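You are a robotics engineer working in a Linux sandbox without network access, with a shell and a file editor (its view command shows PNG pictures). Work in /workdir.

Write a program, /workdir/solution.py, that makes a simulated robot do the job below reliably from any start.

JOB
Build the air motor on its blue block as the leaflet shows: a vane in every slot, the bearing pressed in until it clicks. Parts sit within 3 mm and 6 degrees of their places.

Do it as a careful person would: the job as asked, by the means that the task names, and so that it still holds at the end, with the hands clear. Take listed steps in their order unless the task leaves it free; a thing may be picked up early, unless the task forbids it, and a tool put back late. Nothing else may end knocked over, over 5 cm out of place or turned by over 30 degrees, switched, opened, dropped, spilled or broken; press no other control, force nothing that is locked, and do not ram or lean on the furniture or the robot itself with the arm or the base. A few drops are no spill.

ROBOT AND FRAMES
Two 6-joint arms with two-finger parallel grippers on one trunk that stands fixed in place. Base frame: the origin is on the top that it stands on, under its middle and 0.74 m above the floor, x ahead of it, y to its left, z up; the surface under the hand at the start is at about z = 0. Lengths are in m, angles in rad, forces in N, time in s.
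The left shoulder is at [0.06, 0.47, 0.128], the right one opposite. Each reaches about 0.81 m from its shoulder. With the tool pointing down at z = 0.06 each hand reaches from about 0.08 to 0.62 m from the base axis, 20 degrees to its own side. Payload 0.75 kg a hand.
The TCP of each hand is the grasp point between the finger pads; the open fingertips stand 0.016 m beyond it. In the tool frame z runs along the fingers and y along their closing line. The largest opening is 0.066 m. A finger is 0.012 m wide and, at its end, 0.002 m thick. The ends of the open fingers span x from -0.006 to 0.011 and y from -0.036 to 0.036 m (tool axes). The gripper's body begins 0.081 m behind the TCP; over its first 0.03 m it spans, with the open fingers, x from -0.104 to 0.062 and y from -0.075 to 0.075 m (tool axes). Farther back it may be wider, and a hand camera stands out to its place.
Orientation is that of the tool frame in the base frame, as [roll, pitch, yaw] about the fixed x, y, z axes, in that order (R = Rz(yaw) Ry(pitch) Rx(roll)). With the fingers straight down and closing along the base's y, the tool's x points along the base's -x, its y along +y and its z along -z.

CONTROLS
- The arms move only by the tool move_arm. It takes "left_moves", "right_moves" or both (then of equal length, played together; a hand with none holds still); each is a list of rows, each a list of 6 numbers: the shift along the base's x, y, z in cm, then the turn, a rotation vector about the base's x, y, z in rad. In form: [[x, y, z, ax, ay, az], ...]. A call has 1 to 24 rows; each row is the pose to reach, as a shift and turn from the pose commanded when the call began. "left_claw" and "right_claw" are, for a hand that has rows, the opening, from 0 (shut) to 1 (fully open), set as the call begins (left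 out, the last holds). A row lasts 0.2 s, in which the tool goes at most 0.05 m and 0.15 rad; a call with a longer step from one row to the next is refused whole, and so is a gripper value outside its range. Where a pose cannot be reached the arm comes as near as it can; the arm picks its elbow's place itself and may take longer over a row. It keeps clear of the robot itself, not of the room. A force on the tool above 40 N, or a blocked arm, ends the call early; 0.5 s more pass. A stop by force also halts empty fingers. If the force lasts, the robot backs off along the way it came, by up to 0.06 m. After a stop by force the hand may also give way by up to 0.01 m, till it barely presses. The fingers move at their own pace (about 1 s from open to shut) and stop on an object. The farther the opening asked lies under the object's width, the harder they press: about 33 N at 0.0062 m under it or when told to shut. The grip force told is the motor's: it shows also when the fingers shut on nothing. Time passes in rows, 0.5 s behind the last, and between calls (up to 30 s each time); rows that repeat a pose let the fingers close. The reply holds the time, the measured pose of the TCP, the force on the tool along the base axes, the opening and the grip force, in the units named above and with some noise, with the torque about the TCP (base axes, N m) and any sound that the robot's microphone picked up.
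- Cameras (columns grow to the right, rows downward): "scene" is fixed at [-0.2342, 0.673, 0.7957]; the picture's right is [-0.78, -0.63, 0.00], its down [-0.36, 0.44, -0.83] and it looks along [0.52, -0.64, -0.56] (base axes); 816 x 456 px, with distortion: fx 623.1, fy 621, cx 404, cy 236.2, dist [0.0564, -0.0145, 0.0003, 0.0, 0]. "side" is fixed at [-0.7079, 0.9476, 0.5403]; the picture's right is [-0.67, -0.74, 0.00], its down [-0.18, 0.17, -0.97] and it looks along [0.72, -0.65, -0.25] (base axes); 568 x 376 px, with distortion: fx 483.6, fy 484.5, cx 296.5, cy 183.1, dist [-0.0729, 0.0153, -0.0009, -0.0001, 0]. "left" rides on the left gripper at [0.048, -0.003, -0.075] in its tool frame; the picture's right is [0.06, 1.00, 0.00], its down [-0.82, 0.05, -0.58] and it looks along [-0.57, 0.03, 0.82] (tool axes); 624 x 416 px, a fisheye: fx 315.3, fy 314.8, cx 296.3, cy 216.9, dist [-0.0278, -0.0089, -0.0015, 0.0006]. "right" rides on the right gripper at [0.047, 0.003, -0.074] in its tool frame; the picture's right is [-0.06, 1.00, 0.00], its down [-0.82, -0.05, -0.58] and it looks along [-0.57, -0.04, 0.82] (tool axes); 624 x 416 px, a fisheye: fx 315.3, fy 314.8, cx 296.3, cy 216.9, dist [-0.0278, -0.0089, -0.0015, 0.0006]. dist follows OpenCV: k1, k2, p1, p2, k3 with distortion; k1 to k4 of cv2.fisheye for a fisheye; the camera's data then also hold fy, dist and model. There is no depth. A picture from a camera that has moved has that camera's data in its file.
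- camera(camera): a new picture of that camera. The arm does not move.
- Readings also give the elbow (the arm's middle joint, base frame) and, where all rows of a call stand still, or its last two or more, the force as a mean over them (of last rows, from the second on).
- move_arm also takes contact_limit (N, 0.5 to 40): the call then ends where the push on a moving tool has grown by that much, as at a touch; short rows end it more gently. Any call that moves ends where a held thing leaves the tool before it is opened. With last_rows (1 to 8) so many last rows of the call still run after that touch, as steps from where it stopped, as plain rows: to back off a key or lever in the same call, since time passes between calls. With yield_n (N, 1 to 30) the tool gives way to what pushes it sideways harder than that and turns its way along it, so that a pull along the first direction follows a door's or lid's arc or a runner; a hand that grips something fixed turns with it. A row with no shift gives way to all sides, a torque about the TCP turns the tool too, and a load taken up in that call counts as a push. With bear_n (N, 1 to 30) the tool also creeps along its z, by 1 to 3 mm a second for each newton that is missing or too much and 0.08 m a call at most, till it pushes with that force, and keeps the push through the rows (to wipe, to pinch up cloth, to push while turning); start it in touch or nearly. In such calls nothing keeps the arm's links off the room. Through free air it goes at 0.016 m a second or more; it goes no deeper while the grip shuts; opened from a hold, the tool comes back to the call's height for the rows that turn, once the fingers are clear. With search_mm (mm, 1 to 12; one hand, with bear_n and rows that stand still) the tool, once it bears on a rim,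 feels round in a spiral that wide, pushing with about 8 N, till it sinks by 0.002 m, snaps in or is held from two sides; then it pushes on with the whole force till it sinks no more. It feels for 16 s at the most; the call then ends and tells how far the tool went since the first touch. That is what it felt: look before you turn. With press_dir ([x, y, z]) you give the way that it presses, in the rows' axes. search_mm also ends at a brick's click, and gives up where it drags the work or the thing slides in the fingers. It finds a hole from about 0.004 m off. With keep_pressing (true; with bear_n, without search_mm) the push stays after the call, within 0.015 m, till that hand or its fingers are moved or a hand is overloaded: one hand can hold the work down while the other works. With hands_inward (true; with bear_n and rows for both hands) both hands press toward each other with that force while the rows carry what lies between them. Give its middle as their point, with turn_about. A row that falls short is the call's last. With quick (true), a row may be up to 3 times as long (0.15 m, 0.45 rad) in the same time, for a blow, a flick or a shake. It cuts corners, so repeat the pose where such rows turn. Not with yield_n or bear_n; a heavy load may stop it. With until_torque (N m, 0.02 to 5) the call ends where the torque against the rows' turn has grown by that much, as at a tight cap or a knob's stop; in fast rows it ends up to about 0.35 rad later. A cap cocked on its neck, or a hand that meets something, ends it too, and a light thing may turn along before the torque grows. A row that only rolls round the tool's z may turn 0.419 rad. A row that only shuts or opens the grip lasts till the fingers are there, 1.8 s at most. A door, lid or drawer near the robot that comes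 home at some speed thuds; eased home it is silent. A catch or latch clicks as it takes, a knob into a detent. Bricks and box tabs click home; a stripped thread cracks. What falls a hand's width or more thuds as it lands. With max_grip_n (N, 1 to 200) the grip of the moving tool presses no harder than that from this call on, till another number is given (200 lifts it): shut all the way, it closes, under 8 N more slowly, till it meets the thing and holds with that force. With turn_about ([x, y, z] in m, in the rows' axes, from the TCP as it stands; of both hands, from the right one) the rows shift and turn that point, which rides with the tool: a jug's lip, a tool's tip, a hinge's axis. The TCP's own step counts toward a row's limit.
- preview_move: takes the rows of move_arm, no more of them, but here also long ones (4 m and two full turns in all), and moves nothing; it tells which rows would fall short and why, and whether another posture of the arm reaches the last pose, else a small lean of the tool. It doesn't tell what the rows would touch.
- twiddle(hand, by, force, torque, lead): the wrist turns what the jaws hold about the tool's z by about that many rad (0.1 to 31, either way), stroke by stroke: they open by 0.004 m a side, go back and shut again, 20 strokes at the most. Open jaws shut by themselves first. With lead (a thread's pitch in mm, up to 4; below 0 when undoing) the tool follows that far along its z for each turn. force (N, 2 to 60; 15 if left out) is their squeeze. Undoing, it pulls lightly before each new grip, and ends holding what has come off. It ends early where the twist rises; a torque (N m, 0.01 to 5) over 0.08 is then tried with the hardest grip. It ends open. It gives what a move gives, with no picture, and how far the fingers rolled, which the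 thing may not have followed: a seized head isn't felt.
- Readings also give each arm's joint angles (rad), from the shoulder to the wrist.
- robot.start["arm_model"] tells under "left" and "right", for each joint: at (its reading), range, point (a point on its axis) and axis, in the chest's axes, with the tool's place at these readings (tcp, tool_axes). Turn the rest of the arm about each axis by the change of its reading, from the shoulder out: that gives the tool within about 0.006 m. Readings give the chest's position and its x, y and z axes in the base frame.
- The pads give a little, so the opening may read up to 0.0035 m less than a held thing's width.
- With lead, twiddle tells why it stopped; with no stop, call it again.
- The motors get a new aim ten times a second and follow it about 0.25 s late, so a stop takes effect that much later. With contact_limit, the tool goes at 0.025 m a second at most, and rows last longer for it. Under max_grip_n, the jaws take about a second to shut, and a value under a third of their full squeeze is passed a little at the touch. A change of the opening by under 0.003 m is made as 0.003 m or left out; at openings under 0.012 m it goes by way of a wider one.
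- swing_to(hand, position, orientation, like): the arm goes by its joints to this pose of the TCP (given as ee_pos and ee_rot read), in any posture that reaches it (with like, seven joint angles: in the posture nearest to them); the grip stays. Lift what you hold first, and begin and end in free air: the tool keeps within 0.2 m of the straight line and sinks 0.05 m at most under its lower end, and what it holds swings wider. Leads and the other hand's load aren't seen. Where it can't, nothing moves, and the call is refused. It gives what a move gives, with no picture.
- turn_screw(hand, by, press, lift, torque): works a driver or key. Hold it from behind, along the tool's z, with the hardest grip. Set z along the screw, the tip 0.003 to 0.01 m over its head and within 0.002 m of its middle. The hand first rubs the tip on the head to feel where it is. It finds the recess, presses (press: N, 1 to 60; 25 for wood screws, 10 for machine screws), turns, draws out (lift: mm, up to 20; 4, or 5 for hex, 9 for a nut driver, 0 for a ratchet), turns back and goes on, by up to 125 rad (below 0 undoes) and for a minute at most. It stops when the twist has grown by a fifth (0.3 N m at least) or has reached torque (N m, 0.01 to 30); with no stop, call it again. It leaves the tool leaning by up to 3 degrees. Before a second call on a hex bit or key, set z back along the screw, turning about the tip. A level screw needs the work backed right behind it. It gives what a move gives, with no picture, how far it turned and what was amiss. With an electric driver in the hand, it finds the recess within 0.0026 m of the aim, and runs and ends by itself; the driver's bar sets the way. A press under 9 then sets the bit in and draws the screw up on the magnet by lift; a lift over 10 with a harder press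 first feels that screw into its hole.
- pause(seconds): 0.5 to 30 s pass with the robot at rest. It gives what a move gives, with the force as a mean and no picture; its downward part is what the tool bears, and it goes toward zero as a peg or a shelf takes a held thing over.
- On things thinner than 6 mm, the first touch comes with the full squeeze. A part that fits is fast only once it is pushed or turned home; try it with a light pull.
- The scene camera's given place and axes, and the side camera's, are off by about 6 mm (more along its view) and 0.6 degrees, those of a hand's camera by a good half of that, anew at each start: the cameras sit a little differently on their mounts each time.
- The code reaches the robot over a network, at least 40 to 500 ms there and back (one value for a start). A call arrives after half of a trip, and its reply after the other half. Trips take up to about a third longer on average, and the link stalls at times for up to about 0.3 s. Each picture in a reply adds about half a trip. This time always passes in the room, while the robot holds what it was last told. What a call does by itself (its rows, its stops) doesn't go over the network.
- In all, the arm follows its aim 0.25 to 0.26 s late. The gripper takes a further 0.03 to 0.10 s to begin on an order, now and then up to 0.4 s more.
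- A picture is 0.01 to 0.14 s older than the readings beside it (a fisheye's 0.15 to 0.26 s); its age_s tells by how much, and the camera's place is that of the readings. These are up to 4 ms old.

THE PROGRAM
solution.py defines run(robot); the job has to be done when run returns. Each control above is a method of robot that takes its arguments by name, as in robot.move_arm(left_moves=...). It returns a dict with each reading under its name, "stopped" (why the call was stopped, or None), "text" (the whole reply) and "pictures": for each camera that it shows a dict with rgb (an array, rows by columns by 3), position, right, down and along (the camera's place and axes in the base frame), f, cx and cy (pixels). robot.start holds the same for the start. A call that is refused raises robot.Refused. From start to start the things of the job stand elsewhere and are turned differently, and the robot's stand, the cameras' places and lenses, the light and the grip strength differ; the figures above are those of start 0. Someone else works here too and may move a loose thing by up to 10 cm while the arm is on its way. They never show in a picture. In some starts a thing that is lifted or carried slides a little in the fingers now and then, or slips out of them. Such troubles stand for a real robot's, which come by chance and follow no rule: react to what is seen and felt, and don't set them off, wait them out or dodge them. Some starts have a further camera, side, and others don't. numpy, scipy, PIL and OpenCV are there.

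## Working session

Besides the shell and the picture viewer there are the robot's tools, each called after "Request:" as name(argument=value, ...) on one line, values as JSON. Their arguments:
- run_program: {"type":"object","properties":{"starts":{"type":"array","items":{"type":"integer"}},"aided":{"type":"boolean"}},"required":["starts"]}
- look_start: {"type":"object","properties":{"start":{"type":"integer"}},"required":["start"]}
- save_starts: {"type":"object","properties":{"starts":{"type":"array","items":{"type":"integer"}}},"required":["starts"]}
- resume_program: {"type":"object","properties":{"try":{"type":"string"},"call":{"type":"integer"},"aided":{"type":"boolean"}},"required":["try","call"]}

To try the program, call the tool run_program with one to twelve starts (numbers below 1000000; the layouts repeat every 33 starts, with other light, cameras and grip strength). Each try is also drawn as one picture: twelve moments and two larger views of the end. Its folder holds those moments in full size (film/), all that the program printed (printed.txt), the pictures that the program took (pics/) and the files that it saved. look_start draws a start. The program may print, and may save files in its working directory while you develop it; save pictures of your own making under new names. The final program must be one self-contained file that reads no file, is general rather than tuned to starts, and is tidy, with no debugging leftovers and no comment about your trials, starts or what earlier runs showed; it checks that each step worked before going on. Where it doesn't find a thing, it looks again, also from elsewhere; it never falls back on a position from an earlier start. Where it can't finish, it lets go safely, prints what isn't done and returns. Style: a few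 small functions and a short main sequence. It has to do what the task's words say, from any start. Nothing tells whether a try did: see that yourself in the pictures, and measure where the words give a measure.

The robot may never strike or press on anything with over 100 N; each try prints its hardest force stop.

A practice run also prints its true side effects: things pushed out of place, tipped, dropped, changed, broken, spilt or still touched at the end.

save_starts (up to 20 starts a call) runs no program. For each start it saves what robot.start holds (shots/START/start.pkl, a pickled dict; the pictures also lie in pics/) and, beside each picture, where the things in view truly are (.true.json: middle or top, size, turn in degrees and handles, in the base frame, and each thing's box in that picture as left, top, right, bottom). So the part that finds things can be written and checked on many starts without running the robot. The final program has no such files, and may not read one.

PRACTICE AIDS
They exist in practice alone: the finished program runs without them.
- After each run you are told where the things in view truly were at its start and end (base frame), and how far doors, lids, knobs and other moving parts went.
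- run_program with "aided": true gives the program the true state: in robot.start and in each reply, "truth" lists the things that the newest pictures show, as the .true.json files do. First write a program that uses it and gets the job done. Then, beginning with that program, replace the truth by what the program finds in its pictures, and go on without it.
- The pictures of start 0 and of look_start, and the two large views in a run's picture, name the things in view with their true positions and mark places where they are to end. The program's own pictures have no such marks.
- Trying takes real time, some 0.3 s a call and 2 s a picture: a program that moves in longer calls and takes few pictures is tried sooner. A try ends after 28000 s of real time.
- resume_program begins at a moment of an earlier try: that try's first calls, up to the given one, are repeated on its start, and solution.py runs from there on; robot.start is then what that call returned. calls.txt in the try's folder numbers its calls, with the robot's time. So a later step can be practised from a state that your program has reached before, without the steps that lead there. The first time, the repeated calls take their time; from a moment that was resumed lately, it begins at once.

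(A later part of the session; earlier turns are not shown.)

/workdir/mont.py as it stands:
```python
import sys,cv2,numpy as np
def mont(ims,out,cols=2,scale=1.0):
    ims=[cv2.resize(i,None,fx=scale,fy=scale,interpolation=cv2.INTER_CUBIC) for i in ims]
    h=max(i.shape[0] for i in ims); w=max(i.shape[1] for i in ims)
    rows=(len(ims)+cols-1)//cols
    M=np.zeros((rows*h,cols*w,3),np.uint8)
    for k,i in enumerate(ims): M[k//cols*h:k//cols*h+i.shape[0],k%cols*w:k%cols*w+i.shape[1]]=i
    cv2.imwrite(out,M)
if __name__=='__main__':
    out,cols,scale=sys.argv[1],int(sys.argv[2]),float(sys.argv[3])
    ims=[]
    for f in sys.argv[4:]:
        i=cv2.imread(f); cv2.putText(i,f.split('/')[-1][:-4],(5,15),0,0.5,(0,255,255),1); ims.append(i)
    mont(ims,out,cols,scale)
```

```bash
cd /workdir && cat src/e_finding.py
```

```text
# ---------------------------------------------------------------- finding things

TABLE = np.array([(-0.2, -0.62), (0.68, 0.4)])
OUTLOOKS = ((0.22, -0.46), (0.37, -0.47), (0.48, -0.33), (0.28, -0.3), (0.11, -0.31), (0.07, -0.18), (0.3, -0.14),
            (0.14, -0.08), (0.11, 0.31), (0.26, 0.29), (0.36, 0.18), (0.3, 0.05), (0.14, 0.17), (-0.06, 0.09))
LEAFLET_BLUES = {0.94: '000000000', 0.81: '000000000', 0.68: '242111100', 0.58: '142212121',
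                 0.44: '000000000', 0.29: '000012332', 0.17: '121013332', 0.03: '000000000'}
VIEWS = ((0.17, 0, 0), (0.13, 0, 0.4), (0.12, 0.8, 0), (0.12, -0.8, 0), (0.1, 0.3, -0.2), (0.1, -0.3, 0.2))


def search(picture, thing, area, count=3):
    """The best places (score, pose) for a thing's pattern in an area of the table."""
    pattern, step = np.vstack(thing.pattern), thing.step
    rim = int(np.linalg.norm(pattern[:, :2], axis=1).max() / step) + 2
    xs, ys = [np.arange(low - rim * step, high + rim * step, step) for low, high in np.transpose(area)]
    kinds, kind_of = np.unique(pattern[:, [2, 6, 7, 8]], axis=0, return_inverse=True)
    falls = []
    for z, *colour in kinds:
        uv = picture.pixels(apply(inverse(picture.eye), np.stack(np.meshgrid(xs, ys, z, indexing='ij'), -1)[:, :, 0]))
        plan = cv2.GaussianBlur(picture.sample(np.log(picture.rgb + 12) @ np.float32(colour), uv), (0, 0), 0.8)
        fall = -np.array(np.gradient(plan)) * cv2.erode(picture.sample(picture.mask, uv), np.ones((5, 5)))
        falls.append(fall / (np.hypot(*fall) + 0.025))
    best = np.full((len(xs) - 2 * rim, len(ys) - 2 * rim), -1.0)
    best_turn = np.zeros(best.shape)
    for turn in thing.turns:
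        score = np.zeros(best.shape, np.float32)
        for (x, y, _, tx, ty, *_), kind in zip(placed(spin(turn), pattern).tolist(), kind_of.ravel()):
            i, j = rim + round(x / step), rim + round(y / step)
            fall = falls[kind][:, i:i + best.shape[0], j:j + best.shape[1]]
            score += ty * fall[0] - tx * fall[1]
        best_turn[score > best] = turn
        best = np.maximum(best, score)
    places = []
    for _ in range(count):
        i, j = np.unravel_index(np.argmax(best), best.shape)
        places.append((best[i, j] / len(pattern), flat(xs[i + rim], ys[j + rim], best_turn[i, j])))
        cv2.circle(best, (int(j), int(i)), int(0.03 / step), -1, -1)
    return places


def around(point, reach):
    return np.clip(point[:2] + np.array([[-reach], [reach]]), *TABLE)


def turn_anew(picture, thing):
    """Turns a thing so that its mark, if it has one, lies where a spot stands out most from an even surround."""
    if thing.mark:
        middle, radius, step = thing.mark
        turns = np.arange(-0.35, 0.35, step) if thing.held else np.arange(0, TURN - 1e-6, step)
        rings = np.vstack([arc(middle, radius * k, ANY, 12) for k in (0.4, 0.9, 1.5)])
        frame = inverse(picture.eye) @ thing.pose
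        uv = picture.pixels(np.array([apply(frame @ spin(turn), rings[:, :3]) for turn in turns]))
        colours = np.log(picture.sample(picture.rgb, uv) + 12)
        unlike = np.abs(colours - np.median(colours[:, 24:], 1, keepdims=True)).sum(-1)
        score = unlike[:, :24].mean(1) - 2 * unlike[:, 24:].mean(1) - 9 * (1 - picture.sample(picture.mask, uv).min(1))
        LASTSCORE[:] = [turns, score]  #D
        if score.max() > 0.15 or not thing.held:
            thing.at = thing.at @ spin(turns[np.argmax(score)])
        thing.cov = thing.cov + np.diag([0, 0, 0, 0, 0, 0.02 ** 2])


def reachable(arm, T):
    q = arm.readings_for(T)
    return bool(np.all((q > LOWEST + [0.08, 0.08, 0.65, 0.08, 0.08, 0.08]) & (q < HIGHEST - 0.05)))


def look_at(arm, point, distance, yaw=0.0, lean=0.0):
    """Points the hand at a place from a distance, past what it holds, leaning outwards or standing off as far as it must."""
    outward, obstacles = bearing_of(point - arm.shoulder), arm.bench.obstacles()
    past = np.array([0.04, 0.12 * np.sign(arm.shoulder[1]), -0.06]) * len(arm.bench.carried)
    for further in (0, 0.04, 0.09, 0.15):
        for more in np.arange(0, 1.05 - lean, 0.1):
            aimed = pose(point) @ spin(outward) @ pose(turn=(0, -more, 0)) @ pointing_down(yaw, lean)
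            T = aimed @ pose(past) @ up(-distance - further)
            if reachable(arm, T) and reachable(arm, up(0.025) @ T) and T[2, 3] > 0.12 \
                    and arm.clearance(arm.readings_for(T), obstacles) > 0.035:
                arm.travel(T)
                return True
    return False


def snapshot(*objects):
    return [(item, dict(vars(item))) for item in objects]


def recall(states):
    for item, state in states:
        vars(item).update(state)


def credit(part, picture, former):
    """How well a held part fits; less for a long slide, and for one that would not show at a slender part's foot."""
    moved = np.abs(miss(part.at, former)) @ [0, 0, 10, 0.5, 0]
    feet = picture.pixels(apply(inverse(picture.eye) @ part.parent.pose, [part.at[:3, 3], former[:3, 3]]))
    return part.clarity - moved - 0.2 * (part.width < 0.005 and np.linalg.norm(feet[0] - feet[1]) < 1.5)


def best_guess(arm, picture, things, guesses, least, reaches):
    """Fits the things from each guess at the held or else the lowest one's pose; keeps the best fit that beats least."""
    thing, before = things[-1 if things[-1].held else 0], snapshot(arm, picture, *things)
    fits, former = [(least, before)], thing.at
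    for at in guesses:
        if max(share for share, _ in fits) < 0.9:
            recall(before)
            thing.at = at
            thing.doubt(1 if thing.held else 2)
            arm.look(picture, things, reaches)
            turn_anew(picture, thing)
            arm.look(picture, things, NEAR)
            fits.append((credit(thing, picture, former) if thing.held else thing.share, snapshot(arm, picture, *things)))
    if len(fits) > 1 and (least < 0.9 or not thing.held): print(' guesses', thing.name, [round(f[0], 2) for f in fits])  #D
    best = max(fits, key=first)[1]
    recall(best)
    return best is not before


def facing(thing, at, yaw):
    """A pose or, for a thing that looks alike from both ends, its half turn if that is nearer to a yaw."""
    return at @ spin(np.pi * (thing.turns[-1] < np.pi and abs(wrap(yaw_of(at) - yaw)) > np.pi / 2))


def without_carried(bench, picture):
    """The picture, masked where a hand holds something."""
    for part in bench.carried:
        picture.blank(part.points)
    return picture


def spot(arm, thing, reach):
    """Seeks a loose thing in a new picture, within reach of where it was."""
    picture, yaw = without_carried(arm.bench, arm.picture()), yaw_of(thing.at)
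    places = [at for score, at in search(picture, thing, around(thing.at[:3, 3], reach)) if score > 0.25]
    guesses = [guess for at in places for guess in (facing(thing, at, yaw), flat(*at[:2, 3], yaw))]
    if any(np.linalg.norm((at - thing.at)[:2, 3]) < 0.02 for at in places):
        guesses.append(thing.at)
    before = thing.at  #D
    found = best_guess(arm, picture, arm.bench.stack if thing is arm.bench.block else [thing], guesses, 0.6, NEAR)
    print(' spot', thing.name, found, thing.seen, thing.fitting, (thing.at - before)[:2, 3] * 1e3, off_truth(thing))  #D
    return found


def look_for(bench, thing, distance, reach, yaw=0.0):
    """Looks for a loose thing where it was; the long vane holder is to lie across the picture, so that both ends show."""
    point, arm = apply(thing.pose, [0, 0, 0.03]), bench.nearest(thing.pose[:3, 3])
    across = wrap(yaw_of(thing.pose) + np.pi / 2 - bearing_of(point - arm.shoulder), np.pi)
    return look_at(arm, point, distance, yaw + across * (thing is bench.holder)) and spot(arm, thing, reach)


def locate(bench, thing):
    """Finds a loose thing anew: from close by, from further off if it is not there, and at last on the whole table."""
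    for distance, reach, yaw in ((0.1, 0.04, 0), (0.22, 0.13, 0), (0.2, 0.13, 1)) if thing.known else ():
        if look_for(bench, thing, distance, reach, yaw) and (reach < 0.1 or look_for(bench, thing, 0.1, 0.02)):
            return
    survey(bench, [thing])


def outlook(bench, point, yaw):
    arm = bench.nearest(point)
    return [(point, without_carried(bench, arm.picture()))] if look_at(arm, point, 0.28, yaw, -0.15) else []


def seek(bench, thing, views, yaw):
    """Checks the likeliest places in the views from close by."""
    places, tried = [], []
    for point, picture in views:
        for other in bench.things:
            if other.known and other.parent is None and other not in bench.stack[:-2]:
                picture.blank(other.points)
        places += search(picture, thing, around(point, 0.27))
    print('seek', thing.name, [(int(s * 100), near_truth(thing, at)) for s, at in sorted(places, key=lambda place: -place[0])[:5]])  #D
    for _, at in sorted(places, key=lambda place: -place[0]):
        if len(tried) < 4 and all(np.linalg.norm((at - other)[:2, 3]) > 0.02 for other in tried):
            tried.append(at)
            if look_for(bench, thing.put(None, facing(thing, at, yaw), LYING), 0.1, 0.025):
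                return
    thing.put(None, None, LYING)


def survey(bench, things):
    """Looks over the whole table for the things, and once more with the hands turned."""
    before, yaws = snapshot(*things), [yaw_of(thing.pose) if thing.known else 0 for thing in things]
    for thing in things:
        thing.put(None, None, LYING)
    for yaw in (0, 0.9):
        views = [view for x, y in OUTLOOKS for view in outlook(bench, np.array([x, y, 0]), yaw)]
        checkpoint('views%d' % DEV['calls'], dict(bench=bench, views=small(views)))  #D
        for thing, former in zip(things, yaws):
            if not thing.known:
                seek(bench, thing, views, former)
            for fallen in thing.fallen:
                if not thing.known:
                    seek(bench, fallen, views, former)
                    thing.put(fallen, fallen.laid, np.zeros(6))
        if all(thing.known for thing in things):
            return
    lost = [(thing, state) for thing, state in before if not thing.known]
    recall(lost)
    raise Trouble('the ' + ' and the '.join(thing.name for thing, _ in lost) + ' cannot be found')


def camera_seat(arm, fingers):
    """How the hand's camera sits on its mount, as far as the fingers' outline tells; with the covariance."""
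    picture, cov, fits = Picture(arm.robot.start['pictures'][arm.side]), np.diag([3, 3, 6, 6, 6, 6]) ** 2 * 1e-6, []
    for shift in product((0, -0.004, 0.004), (0, -0.004, 0.004), [0]):
        x, after, counts = adjust(picture, [fingers], lambda x: [inverse(arm.mount @ pose(shift + x[:3], x[3:]))], cov, WIDE)
        fits.append((counts[0][1] - 500 * np.linalg.norm(shift), x + [*shift, 0, 0, 0], after))
    print('seat', [round(f[0]) for f in fits], max(fits, key=first)[1] * 1e3)  #D
    return max(fits, key=first)[1:]


def calibrate(arm, block):
    """Learns the arm's joint offsets and its camera's seat from several views of the block and of the fingers."""
    fingers = Thing('fingers', lambda eye: fingers_outline(arm.opening)).put(arm, np.eye(4), np.zeros(6))
    seat, cov = camera_seat(arm, fingers)
    cov = block_diag(np.diag([20, 4, 15, 30, 30, 60, 2, 8]) ** 2 * 1e-6, cov, np.diag([20, 20, 0.1, 1, 1, 100]) ** 2 * 1e-6)
    arm.errors, good = np.append(np.zeros(8), seat), 0
    for view in VIEWS:
        if not look_at(arm, apply(block.pose, [0, 0, 0.034]), *view):
            continue
        picture = arm.picture(False)
        if not good:
            block.at = search(picture, block, around(block.pose[:3, 3], 0.12))[0][1]
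        x, after, counts = adjust(
            picture, [block, fingers],
            lambda x: arm.frames([block, fingers], arm.errors + x[:14], x[20:], np.append(x[14:20], np.zeros(6))),
            block_diag(cov, np.eye(6) * 0.0012 ** 2), WIDE)
        print('calibrate', counts, np.round((arm.errors + x[:14]) * 1e3).astype(int))  #D
        if counts[0][1] > max(60, 0.72 * counts[0][0]):
            arm.errors, block.at, cov, good = arm.errors + x[:14], block.shifted(x[14:20]), after[:20, :20], good + 1
            picture.eye = arm.eye_at(arm.hand_at(arm.joints + x[20:], arm.errors), arm.errors)
            turn_anew(picture, block)
    return block.put(None, block.at, LYING).at if good > 3 else None


def agree(arms, places):
    """Turns each arm's zero about its shoulder so that both find the block at the same place."""
    swings = [[*np.cross([0, 0, 1], at[:3, 3] - arm.shoulder)[:2], 0.3] for arm, at in zip(arms, places)]
    apart = [*(places[1] - places[0])[:2, 3], 0.3 * wrap(yaw_of(inverse(places[0]) @ places[1]), np.pi), 0, 0]
    turns = np.linalg.lstsq(np.vstack([np.transpose(swings) * [1, -1], 0.1 * np.eye(2)]), apart, rcond=None)[0]
    for arm, turn in zip(arms, turns):
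        arm.errors[0] += turn


def search_leaflet(picture, turn):
    """The best place (likeness, pose) for the leaflet's blue drawings on white paper, if it is turned that way."""
    spots = np.array(list(product(*[np.arange(low, high, 0.01) for low, high in TABLE.T], [0])))
    points = spots[:, None] + apply(spin(turn), leaflet_rows(225, LEAFLET_BLUES, 9)[:, :3])
    uv = picture.pixels(apply(inverse(picture.eye), points))
    blues = picture.sample(cv2.GaussianBlur(np.log(picture.rgb + 12) @ np.float32(BLUE), (0, 0), 6), uv)
    seen, printed = picture.sample(picture.mask, uv) + 1e-6, np.array(list(''.join(LEAFLET_BLUES.values())), float)
    a, b = [seen * (shade - np.mean(seen * shade, 1)[:, None] / seen.mean(1)[:, None]) for shade in (blues, printed)]
    likeness = np.mean(a * b, 1) / ((a.std(1) + 0.005) * printed.std())
    return likeness.max(), pose(spots[np.argmax(likeness)]) @ spin(turn)


def spot_leaflet(leaflet, picture):
    """Takes the leaflet's place from a picture that shows it clearly; tells whether this one does."""
    likeness, at = max(map(partial(search_leaflet, picture), leaflet.turns), key=first)
    print('leaflet', round(likeness, 2), near_truth(leaflet, at))  #D
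    return likeness > 0.68 and leaflet.put(None, at, LYING).known


def find_leaflet(bench):
    """Finds the leaflet from high above, so that the arms keep clear of it."""
    for (x, y), arm in product(((0.42, 0.14), (0.33, 0.1), (0.45, 0.25)), bench.arms):
        point = np.array([x, y * np.sign(arm.shoulder[1]), 0])
        if look_at(arm, point, 0.56, 0, 0.6) and spot_leaflet(bench.leaflet, arm.picture()):
            break
    if not bench.leaflet.known:
        raise Trouble('the leaflet cannot be found')


def overview(bench):
    """Finds the block and the leaflet roughly with the scene camera, before and after the arms make way."""
    places = []
    for _ in range(2):
        scene = Picture(bench.robot.camera(camera='scene')['pictures']['scene'])
        places += search(scene, bench.block, TABLE)
        bench.block.put(None, max(places, key=first)[1], LYING)
        spot_leaflet(bench.leaflet, scene)
        print('overview', off_truth(bench.block))  #D
        for arm in bench.arms:
            arm.park()
    if not bench.leaflet.known:
        find_leaflet(bench)


def get_bearings(bench):
    """Calibrates both arms on the block, and then measures the block and the leaflet anew."""
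    block = bench.block
    arms = sorted(bench.arms, key=lambda arm: -np.linalg.norm(arm.shoulder - block.pose[:3, 3]))
    places = [calibrate(arm, block) for arm in arms]
    if any(at is None for at in places):
        survey(bench, [block])
        raise Trouble('the block cannot be measured')
    agree(arms, places)
    block.mark = None
    locate(bench, block)
    find_leaflet(bench)
    print('leaflet', off_truth(bench.leaflet))  #D


def find_parts(bench):
    survey(bench, [thing for thing in bench.loose if not thing.known])
```

View /workdir/runs/090_start313/film.png

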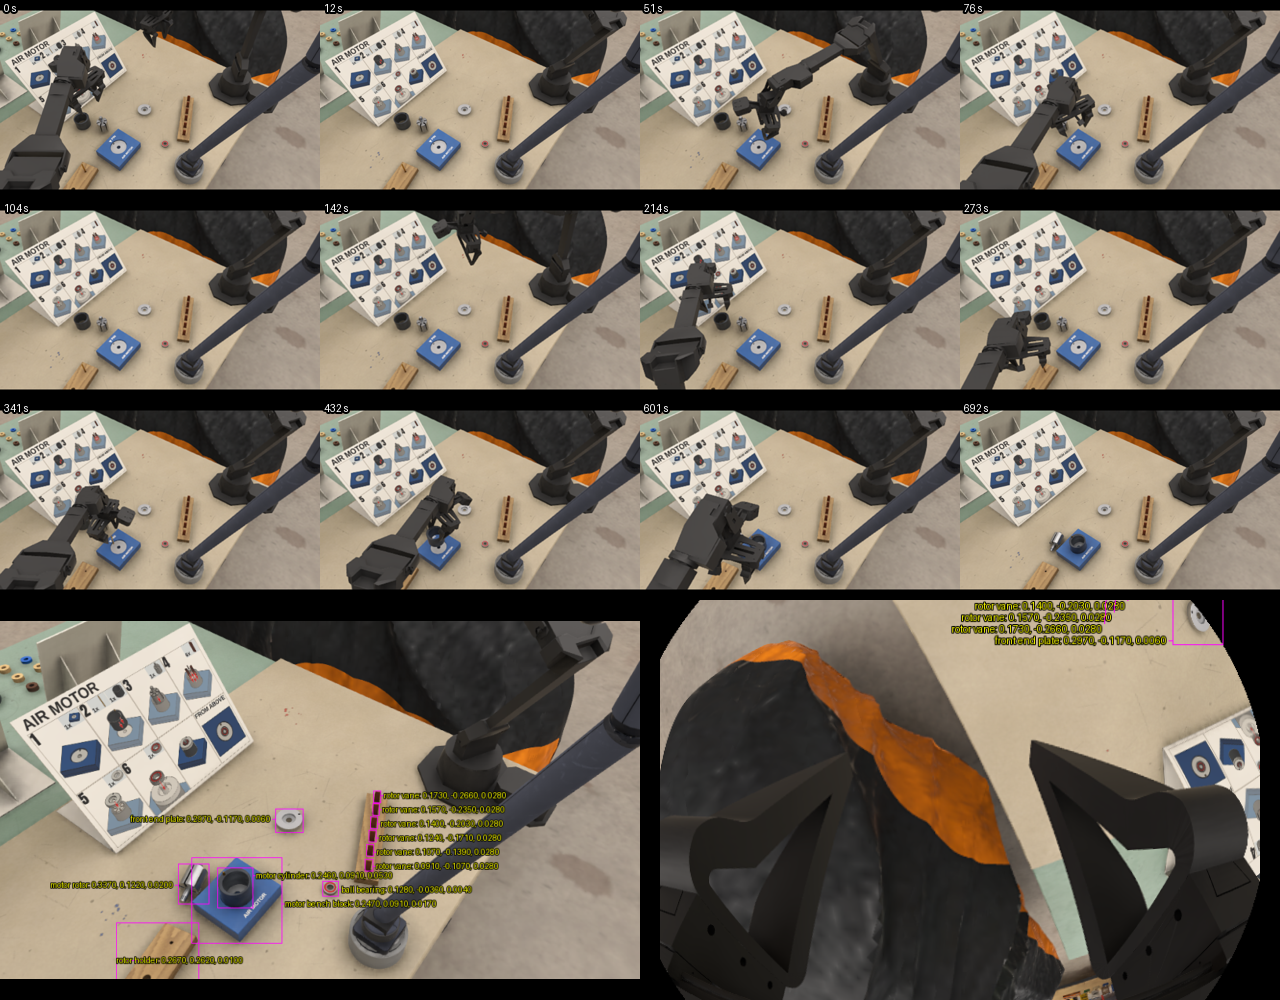

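```bash
cd /workdir && cat runs/090_start313/printed.txt; tail -130 runs/090_start313/calls.txt | cut -c1-150 | head -135; ls runs/090_start313/pics | tail -60 | tr '\n' ' '; cat t94.py
```

```text
Stopped, as the rotor is out of reach. Not done: set rotor, square rotor, set vane, set vane, set vane, set vane, set vane, set vane, check vanes, set plate, set bearing, press bearing
204 446.6 s move_arm
205 446.8 s camera
206 448.2 s move_arm
207 448.4 s camera
208 450.7 s move_arm
209 452.8 s move_arm
210 453.9 s move_arm
211 454.1 s camera
212 458.2 s move_arm
213 458.4 s camera
214 463.0 s move_arm
215 463.2 s camera
216 466.2 s move_arm
217 471.7 s move_arm
218 473.0 s move_arm
219 473.2 s camera
220 475.9 s move_arm
221 476.1 s camera
222 478.9 s move_arm
223 479.2 s camera
224 480.3 s move_arm
225 481.4 s move_arm
226 481.6 s camera
227 482.6 s move_arm
228 482.8 s camera
229 483.8 s move_arm
230 484.0 s camera
231 485.0 s move_arm
232 485.2 s camera
233 486.2 s move_arm
234 486.4 s camera
235 487.5 s move_arm
236 487.7 s camera
237 488.7 s move_arm
238 488.9 s camera
239 491.1 s move_arm
240 493.9 s move_arm
241 499.4 s move_arm
242 501.1 s move_arm
243 501.3 s camera
244 506.9 s move_arm
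245 511.0 s move_arm
246 511.1 s camera
247 513.8 s move_arm
248 514.0 s camera
249 516.8 s move_arm
250 517.0 s camera
251 518.8 s move_arm
252 519.9 s move_arm
253 520.1 s camera
254 521.7 s move_arm
255 524.0 s move_arm
256 524.2 s camera
257 525.4 s move_arm
258 526.5 s move_arm
259 527.8 s move_arm
260 529.9 s move_arm
261 531.6 s move_arm
262 534.1 s move_arm
263 538.2 s move_arm
264 538.4 s camera
265 542.6 s move_arm
266 542.8 s camera
267 547.5 s move_arm
268 547.7 s camera
269 553.1 s move_arm
270 556.9 s move_arm
271 557.1 s camera
272 561.1 s move_arm
273 561.3 s camera
274 565.5 s move_arm
275 565.7 s camera
276 569.7 s move_arm
277 569.9 s camera
278 574.3 s move_arm
279 574.5 s camera
280 578.5 s move_arm
281 578.7 s camera
282 583.1 s move_arm
283 583.3 s camera
284 587.9 s move_arm
285 588.1 s camera
286 593.8 s move_arm
287 595.0 s move_arm
288 600.6 s move_arm
289 601.5 s move_arm
290 601.7 s camera
291 605.9 s move_arm
292 606.1 s camera
293 609.7 s move_arm
294 609.9 s camera
295 613.7 s move_arm
296 613.9 s camera
297 617.7 s move_arm
298 617.9 s camera
299 622.1 s move_arm
300 622.3 s camera
301 627.7 s move_arm
302 627.8 s camera
303 633.1 s move_arm
304 633.3 s camera
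305 637.3 s move_arm
306 637.5 s camera
307 641.8 s move_arm
308 642.0 s camera
309 648.3 s move_arm
310 648.5 s camera
311 652.3 s move_arm
312 653.4 s move_arm
313 654.5 s move_arm
314 656.4 s move_arm
315 658.1 s move_arm
316 659.2 s move_arm
317 661.9 s move_arm
318 662.1 s camera
319 666.1 s move_arm
320 667.2 s move_arm
321 668.3 s move_arm
322 670.2 s move_arm
323 671.9 s move_arm
324 673.0 s move_arm
325 675.8 s move_arm
326 676.0 s camera
327 680.1 s move_arm
328 681.2 s move_arm
329 682.3 s move_arm
330 684.2 s move_arm
331 685.9 s move_arm
332 687.0 s move_arm
333 692.0 s move_arm
283_left.json 283_left.png 287_left.json 287_left.png 289_left.json 289_left.png 291_left.json 291_left.png 294_left.json 294_left.png 297_left.json 297_left.png 306_left.json 306_left.png 308_left.json 308_left.png 310_left.json 310_left.png 313_right.json 313_right.png 315_right.json 315_right.png 317_right.json 317_right.png 320_right.json 320_right.png 322_right.json 322_right.png 324_right.json 324_right.png 326_right.json 326_right.png 328_right.json 328_right.png 334_left.json 334_left.png 336_left.json 336_left.png 338_left.json 338_left.png 340_left.json 340_left.png 342_left.json 342_left.png 344_left.json 344_left.png 346_left.json 346_left.png 349_left.json 349_left.png 351_left.json 351_left.png 353_left.json 353_left.png 355_left.json 355_left.png 363_left.json 363_left.png 372_left.json 372_left.png import glob,os,sys,cv2,numpy as np
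fs=sorted(glob.glob(f'runs/{sys.argv[1]}/pics/*.png'),key=lambda f:int(os.path.basename(f).split('_')[0]))
row=[]
for f in eval('fs[%s]'%sys.argv[2]):
    im=cv2.resize(cv2.imread(f)[:240,150:450],None,fx=.62,fy=.62); cv2.putText(im,os.path.basename(f)[:3],(2,15),0,.5,(0,255,255),1); row.append(im)
while len(row)%8: row.append(row[0]*0)
cv2.imwrite('v/a.png',np.vstack([np.hstack(row[k:k+8]) for k in range(0,len(row),8)]))
```

View /workdir/runs/090_start319/film.png

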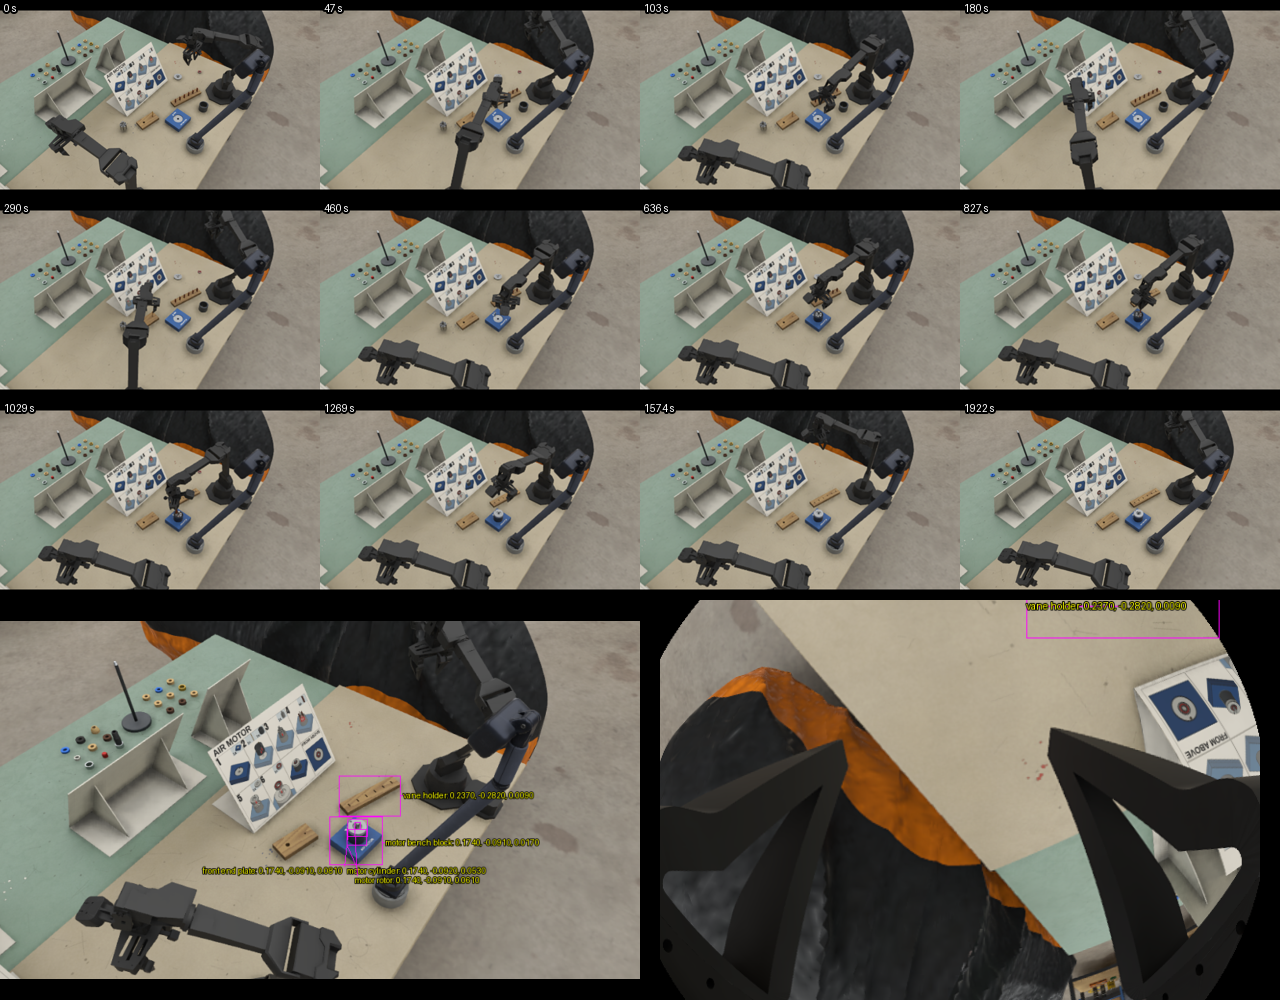

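```bash
cd /workdir && python3 t94.py 090_start313 -40:-16 && cp v/a.png v/b.png; ls runs/090_start319/pics/*.png | wc -l; awk '$2>1000 && $2<1180' runs/090_start319/calls.txt | tr '\n' ';' | sed 's/move_arm/m/g; s/camera/C/g; s/ s / /g'
```

```text
349
480 1000.6 m;481 1000.9 C;482 1003.0 m;483 1004.1 m;484 1006.1 m;485 1006.5 C;486 1007.0 C;487 1013.3 m;488 1018.5 m;489 1018.8 C;490 1024.2 m;491 1024.6 C;492 1029.1 m;493 1029.5 C;494 1033.2 m;495 1033.5 C;496 1035.5 m;497 1035.8 C;498 1037.4 m;499 1037.8 C;500 1041.2 m;501 1042.6 m;502 1044.9 m;503 1046.8 m;504 1047.1 C;505 1053.1 m;506 1055.2 m;507 1055.6 C;508 1056.3 C;509 1061.9 m;510 1062.3 C;511 1068.2 m;512 1070.7 m;513 1071.1 C;514 1076.6 m;515 1077.0 C;516 1077.7 C;517 1083.7 m;518 1085.0 m;519 1085.3 C;520 1091.5 m;521 1097.2 m;522 1098.5 m;523 1098.8 C;524 1101.7 m;525 1102.0 C;526 1103.7 m;527 1105.0 m;528 1105.4 C;529 1107.6 m;530 1109.6 m;531 1110.0 C;532 1116.4 m;533 1118.3 m;534 1118.6 C;535 1124.4 m;536 1124.8 C;537 1127.7 m;538 1128.1 C;539 1129.6 m;540 1130.0 C;541 1131.8 m;542 1132.1 C;543 1134.0 m;544 1134.4 C;545 1136.1 m;546 1136.5 C;547 1138.0 m;548 1138.3 C;549 1139.8 m;550 1140.2 C;551 1142.1 m;552 1142.5 C;553 1144.2 m;554 1146.5 m;555 1147.8 m;556 1148.1 C;557 1152.3 m;558 1152.7 C;559 1158.7 m;560 1163.0 m;561 1163.4 C;562 1173.2 preview_move;563 1174.7 m;564 1177.6 m;565 1178.0 C;
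```

View /workdir/v/b.png

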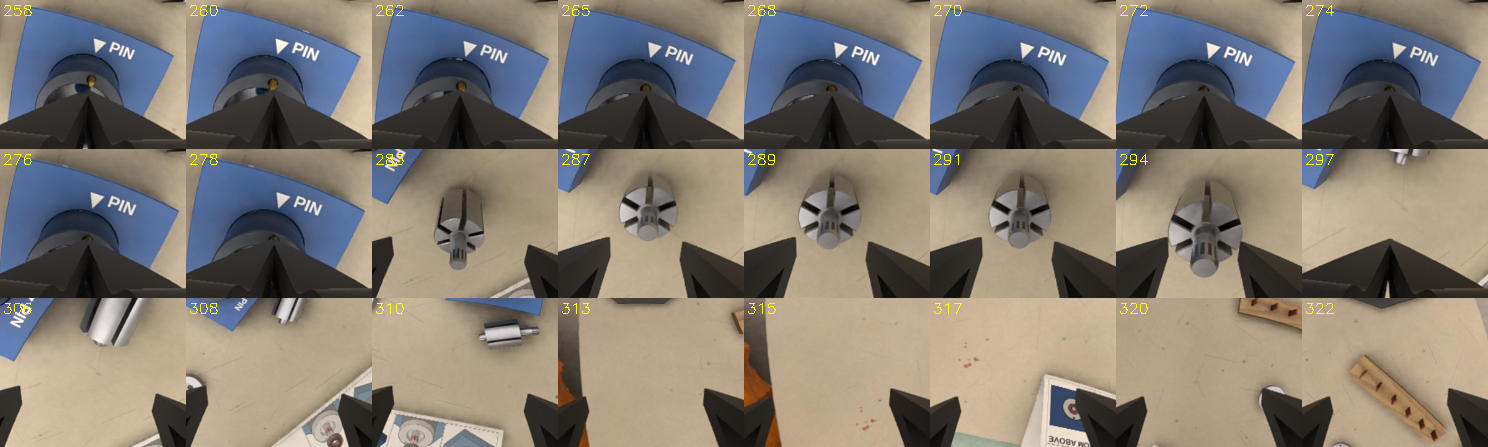

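```bash
cd /workdir && grep -c camera runs/090_start319/calls.txt; awk '$1>=556 && $1<=590' runs/090_start319/calls.txt | tr '\n' ';'; awk '$1<=556' runs/090_start319/calls.txt | grep -c camera; ls runs/090_start319/pics/000*png; n=$(awk '$1<=556' runs/090_start319/calls.txt | grep -c camera); python3 t94.py 090_start319 $((n+2)):$((n+18))
```

```text
345
556 1148.1 s camera;557 1152.3 s move_arm;558 1152.7 s camera;559 1158.7 s move_arm;560 1163.0 s move_arm;561 1163.4 s camera;562 1173.2 s preview_move;563 1174.7 s move_arm;564 1177.6 s move_arm;565 1178.0 s camera;566 1180.8 s move_arm;567 1181.2 s camera;568 1182.6 s move_arm;569 1183.9 s move_arm;570 1184.3 s camera;571 1186.1 s move_arm;572 1188.2 s move_arm;573 1188.6 s camera;574 1194.7 s move_arm;575 1197.2 s move_arm;576 1197.5 s camera;577 1203.6 s move_arm;578 1204.0 s camera;579 1207.3 s move_arm;580 1208.7 s move_arm;581 1210.6 s move_arm;582 1211.9 s move_arm;583 1213.1 s move_arm;584 1217.1 s move_arm;585 1217.4 s camera;586 1221.4 s move_arm;587 1221.8 s camera;588 1226.8 s move_arm;589 1227.2 s camera;590 1233.2 s move_arm;220
runs/090_start319/pics/000_left.png
runs/090_start319/pics/000_right.png
runs/090_start319/pics/000_scene.png
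runs/090_start319/pics/000_side.png
```

View /workdir/v/a.png

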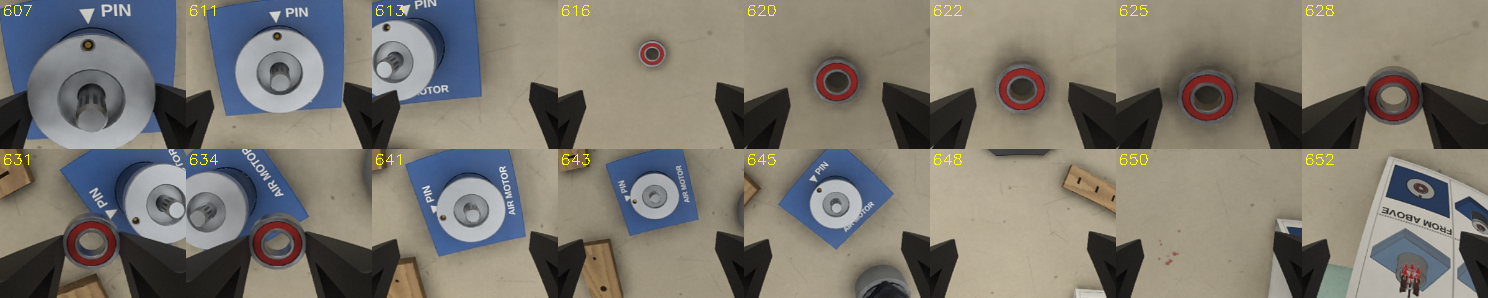

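```bash
cd /workdir; cat lib.py; cat from.sh build.sh sm2.sh lg.sh
```

```text
import glob,pickle,json
LASTSCORE=[]; exec(''.join(l for f in sorted(glob.glob('/workdir/src/*.py')) for l in open(f) if not l.rstrip().endswith('#D') or 'LASTSCORE' in l))
from mont import mont
from lay import things as true_things
np.set_printoptions(precision=2,suppress=True,linewidth=180)
def start(s): return pickle.load(open(f'/workdir/shots/{s}/start.pkl','rb'))
def draw(pic,uvs,scale=2,crop=None):
    im=cv2.resize(pic.rgb[...,::-1].astype(np.uint8),None,fx=scale,fy=scale,interpolation=cv2.INTER_CUBIC)
    for k,uv in enumerate(uvs):
        for u in uv:
            if np.all(np.abs(u)<5000): cv2.circle(im,tuple(int(x) for x in np.round((u+.5)*scale-.5)),1,[(0,255,0),(0,0,255),(0,255,255),(255,0,255)][k%4],-1)
    if crop is not None: im=im[int(crop[1]*scale):int(crop[3]*scale),int(crop[0]*scale):int(crop[2]*scale)]
    return im
def tflat(t,z=0): return flat(t['centre'][0],t['centre'][1],np.radians(t['yaw']),z)
class _U(pickle.Unpickler):
    def persistent_load(s,k): return None if k=='robot' else globals()[k[2:]]
def load(run,tag):
    st=_U(open(sorted(glob.glob(f'/workdir/runs/{run}*/state_{tag}.pkl'))[-1],'rb')).load()[0]
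    for p in [v[1] for v in st.get('views',[])]+st.get('pics',[])+([st['scene']] if 'scene' in st else []): p.rgb=p.rgb.astype(np.float32); p.mask=p.mask.astype(np.float32)
    return st
class Fake:
    def __init__(s,n): s.start=start(n)
def layout(n):
    """Bench with true places (things hidden in start pictures are taken from the same layout's other shots)."""
    b=Bench(Fake(n)); th=true_things(n)
    extra=json.load(open('/workdir/extra.json')) if glob.glob('/workdir/extra.json') else {}
    for t,name in ((b.block,'motor bench block'),(b.cylinder,'motor cylinder'),(b.rotor,'motor rotor'),(b.plate,'front end plate'),(b.bearing,'ball bearing'),(b.holder,'vane holder'),(b.leaflet,'air motor leaflet'),(b.stand,'dowel pin')):
        if name in th: t.put(None,tflat(th[name][0]),LYING); t.truth=th[name][0]
    if b.stand.at is not None:
        b.stand.at=b.stand.at@pose((-.038,0,0)); b.pin.put(b.stand,pose((.038,0,.005)),LYING)
    if b.holder.at is not None:
        for k,v in enumerate(b.vanes): v.put(b.holder,flat(0.036*(k-2.5),0,np.pi/2,0.006),LYING)
    for t, v in ((b.pin, (4, 68, 27, 24)), (b.cylinder, (58, 45, 30, 66)), (b.rotor, (12, 83, 70, 34)), (b.plate, (57.5, 12, 6.5, 66)), (b.bearing, (28, 8, 6, 46)), *[(v, (3, 44, 40, 20)) for v in b.vanes]):
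        t.width, t.height, t.hold, t.opening = np.array(v) * MM
    return b
def shot(run, call):
    """camera data of a call of a run"""
    import os
    run=sorted(glob.glob('/workdir/runs/'+run+'*'))[-1]
    calls=[int(l.split()[0]) for l in open(run+'/calls.txt') if l.split()[-1]=='camera']
    files=[f for f in sorted(glob.glob(run+'/pics/*.png'), key=lambda f: int(os.path.basename(f).split('_')[0])) if not os.path.basename(f).startswith('000')]
    f=files[calls[-len(files):].index(call)]
    d=json.load(open(f[:-4]+'.json')); d['rgb']=cv2.imread(f)[...,::-1]; return d
class Replay:
    def __init__(s,d): s.d=d
    def camera(s,camera): return dict(pictures={camera:s.d})
def goto(arm, d):
    """puts the arm's readings where a recorded picture was taken, and has its camera give that picture"""
    T = Picture(d).eye @ inverse(arm.mount)
    arm.reply = dict(arm.reply); arm.reply[arm.side + '_ee_pos'] = T[:3, 3]
    arm.reply[arm.side + '_ee_rot'] = Rotation.from_matrix(T[:3, :3]).as_euler('xyz'); arm.slack = np.zeros(6); arm.robot = Replay(d)
def side_of(run, call):
    run = sorted(glob.glob('/workdir/runs/' + run + '*'))[-1]
    return [m[1] for m in map(eval, open(run + '/moves.txt')) if m[0] < call][-1]
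def fresh(b):
    class R: start = start(0)
    for t, f in zip(b.things, Bench(R).things):
        for k, v in vars(f).items():
            if k not in ('parent', 'at', 'cov', 'fallen', 'mark', 'found', 'seen', 'fitting', 'clarity'): setattr(t, k, v)
    return b
def tr(run, call):
    st = _U(open(f'/workdir/runs/{run}/tr_{call:03d}.pkl', 'rb')).load()[0]
    fresh(st['arm'].bench); st['arm'].robot = Replay(shot(run, call)); return st['arm'], st['things']
#!/bin/bash
# from.sh RUN STEP [UNTIL]: dev build that resumes from checkpoint sSTEP of RUN ('' 0 = from the beginning)
cd /workdir; echo "FROM, UNTIL = ('$1', $2), ${3:-99}" > dev_from.py; ./build.sh dev_hooks.py dev_from.py
if [ -n "$1" ]; then ls -d runs/$1*; grep -h "CHECKPOINT s$2 " runs/$1*/log.txt | sed 's/.*CHECK/CHECK/'; fi
#!/bin/bash
# build.sh [dev files...]: concatenates src/ (+ dev files) into solution.py; with no dev files, lines ending in #D are left out
cd /workdir
if [ $# -eq 0 ]; then cat src/*.py | grep -v '#D$' > solution.py; else cat src/*.py "$@" > solution.py; fi
python -c "import ast;ast.parse(open('solution.py').read())"
#!/bin/bash
cd /workdir; ./sm.sh $1 | sed -E 's/\[[0-9]+ c[0-9]+\] ?//g; s/\(52,([0-9.]+),0\)/\1/g; s/MOVED ([a-z ]+) \[[^;]*;/MV \1;/g; s/ove;bea;par;//; s/(cyl|rot|pla|bea) \[-?[01] -?[01] (53|61|81|85)\] -?[0-9]+\/0,//g; s/AGAIN/A/g' | cut -c1-${2:-600}
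#!/bin/bash
# lg.sh RUN[_startN] [grep -v pattern] [width]: short log
f=$(ls -d /workdir/runs/$1* | tail -1)/log.txt
[ -d /workdir/runs/$1 ] && f=/workdir/runs/$1/log.txt
sed -E 's/np.float64\(([^)]*)\)/\1/g; s/(\[[0-9]+ c[0-9]+\])+(\[[0-9]+ c[0-9]+\])/\2/; s/ +/ /g; s/\[ /[/g; s/, /,/g; s/\. / /g; s/\.\]/]/g; s/ \]/]/g' $f | grep -Ev "${2:-^ down|^ width}" | cut -c1-${3:-190}
```

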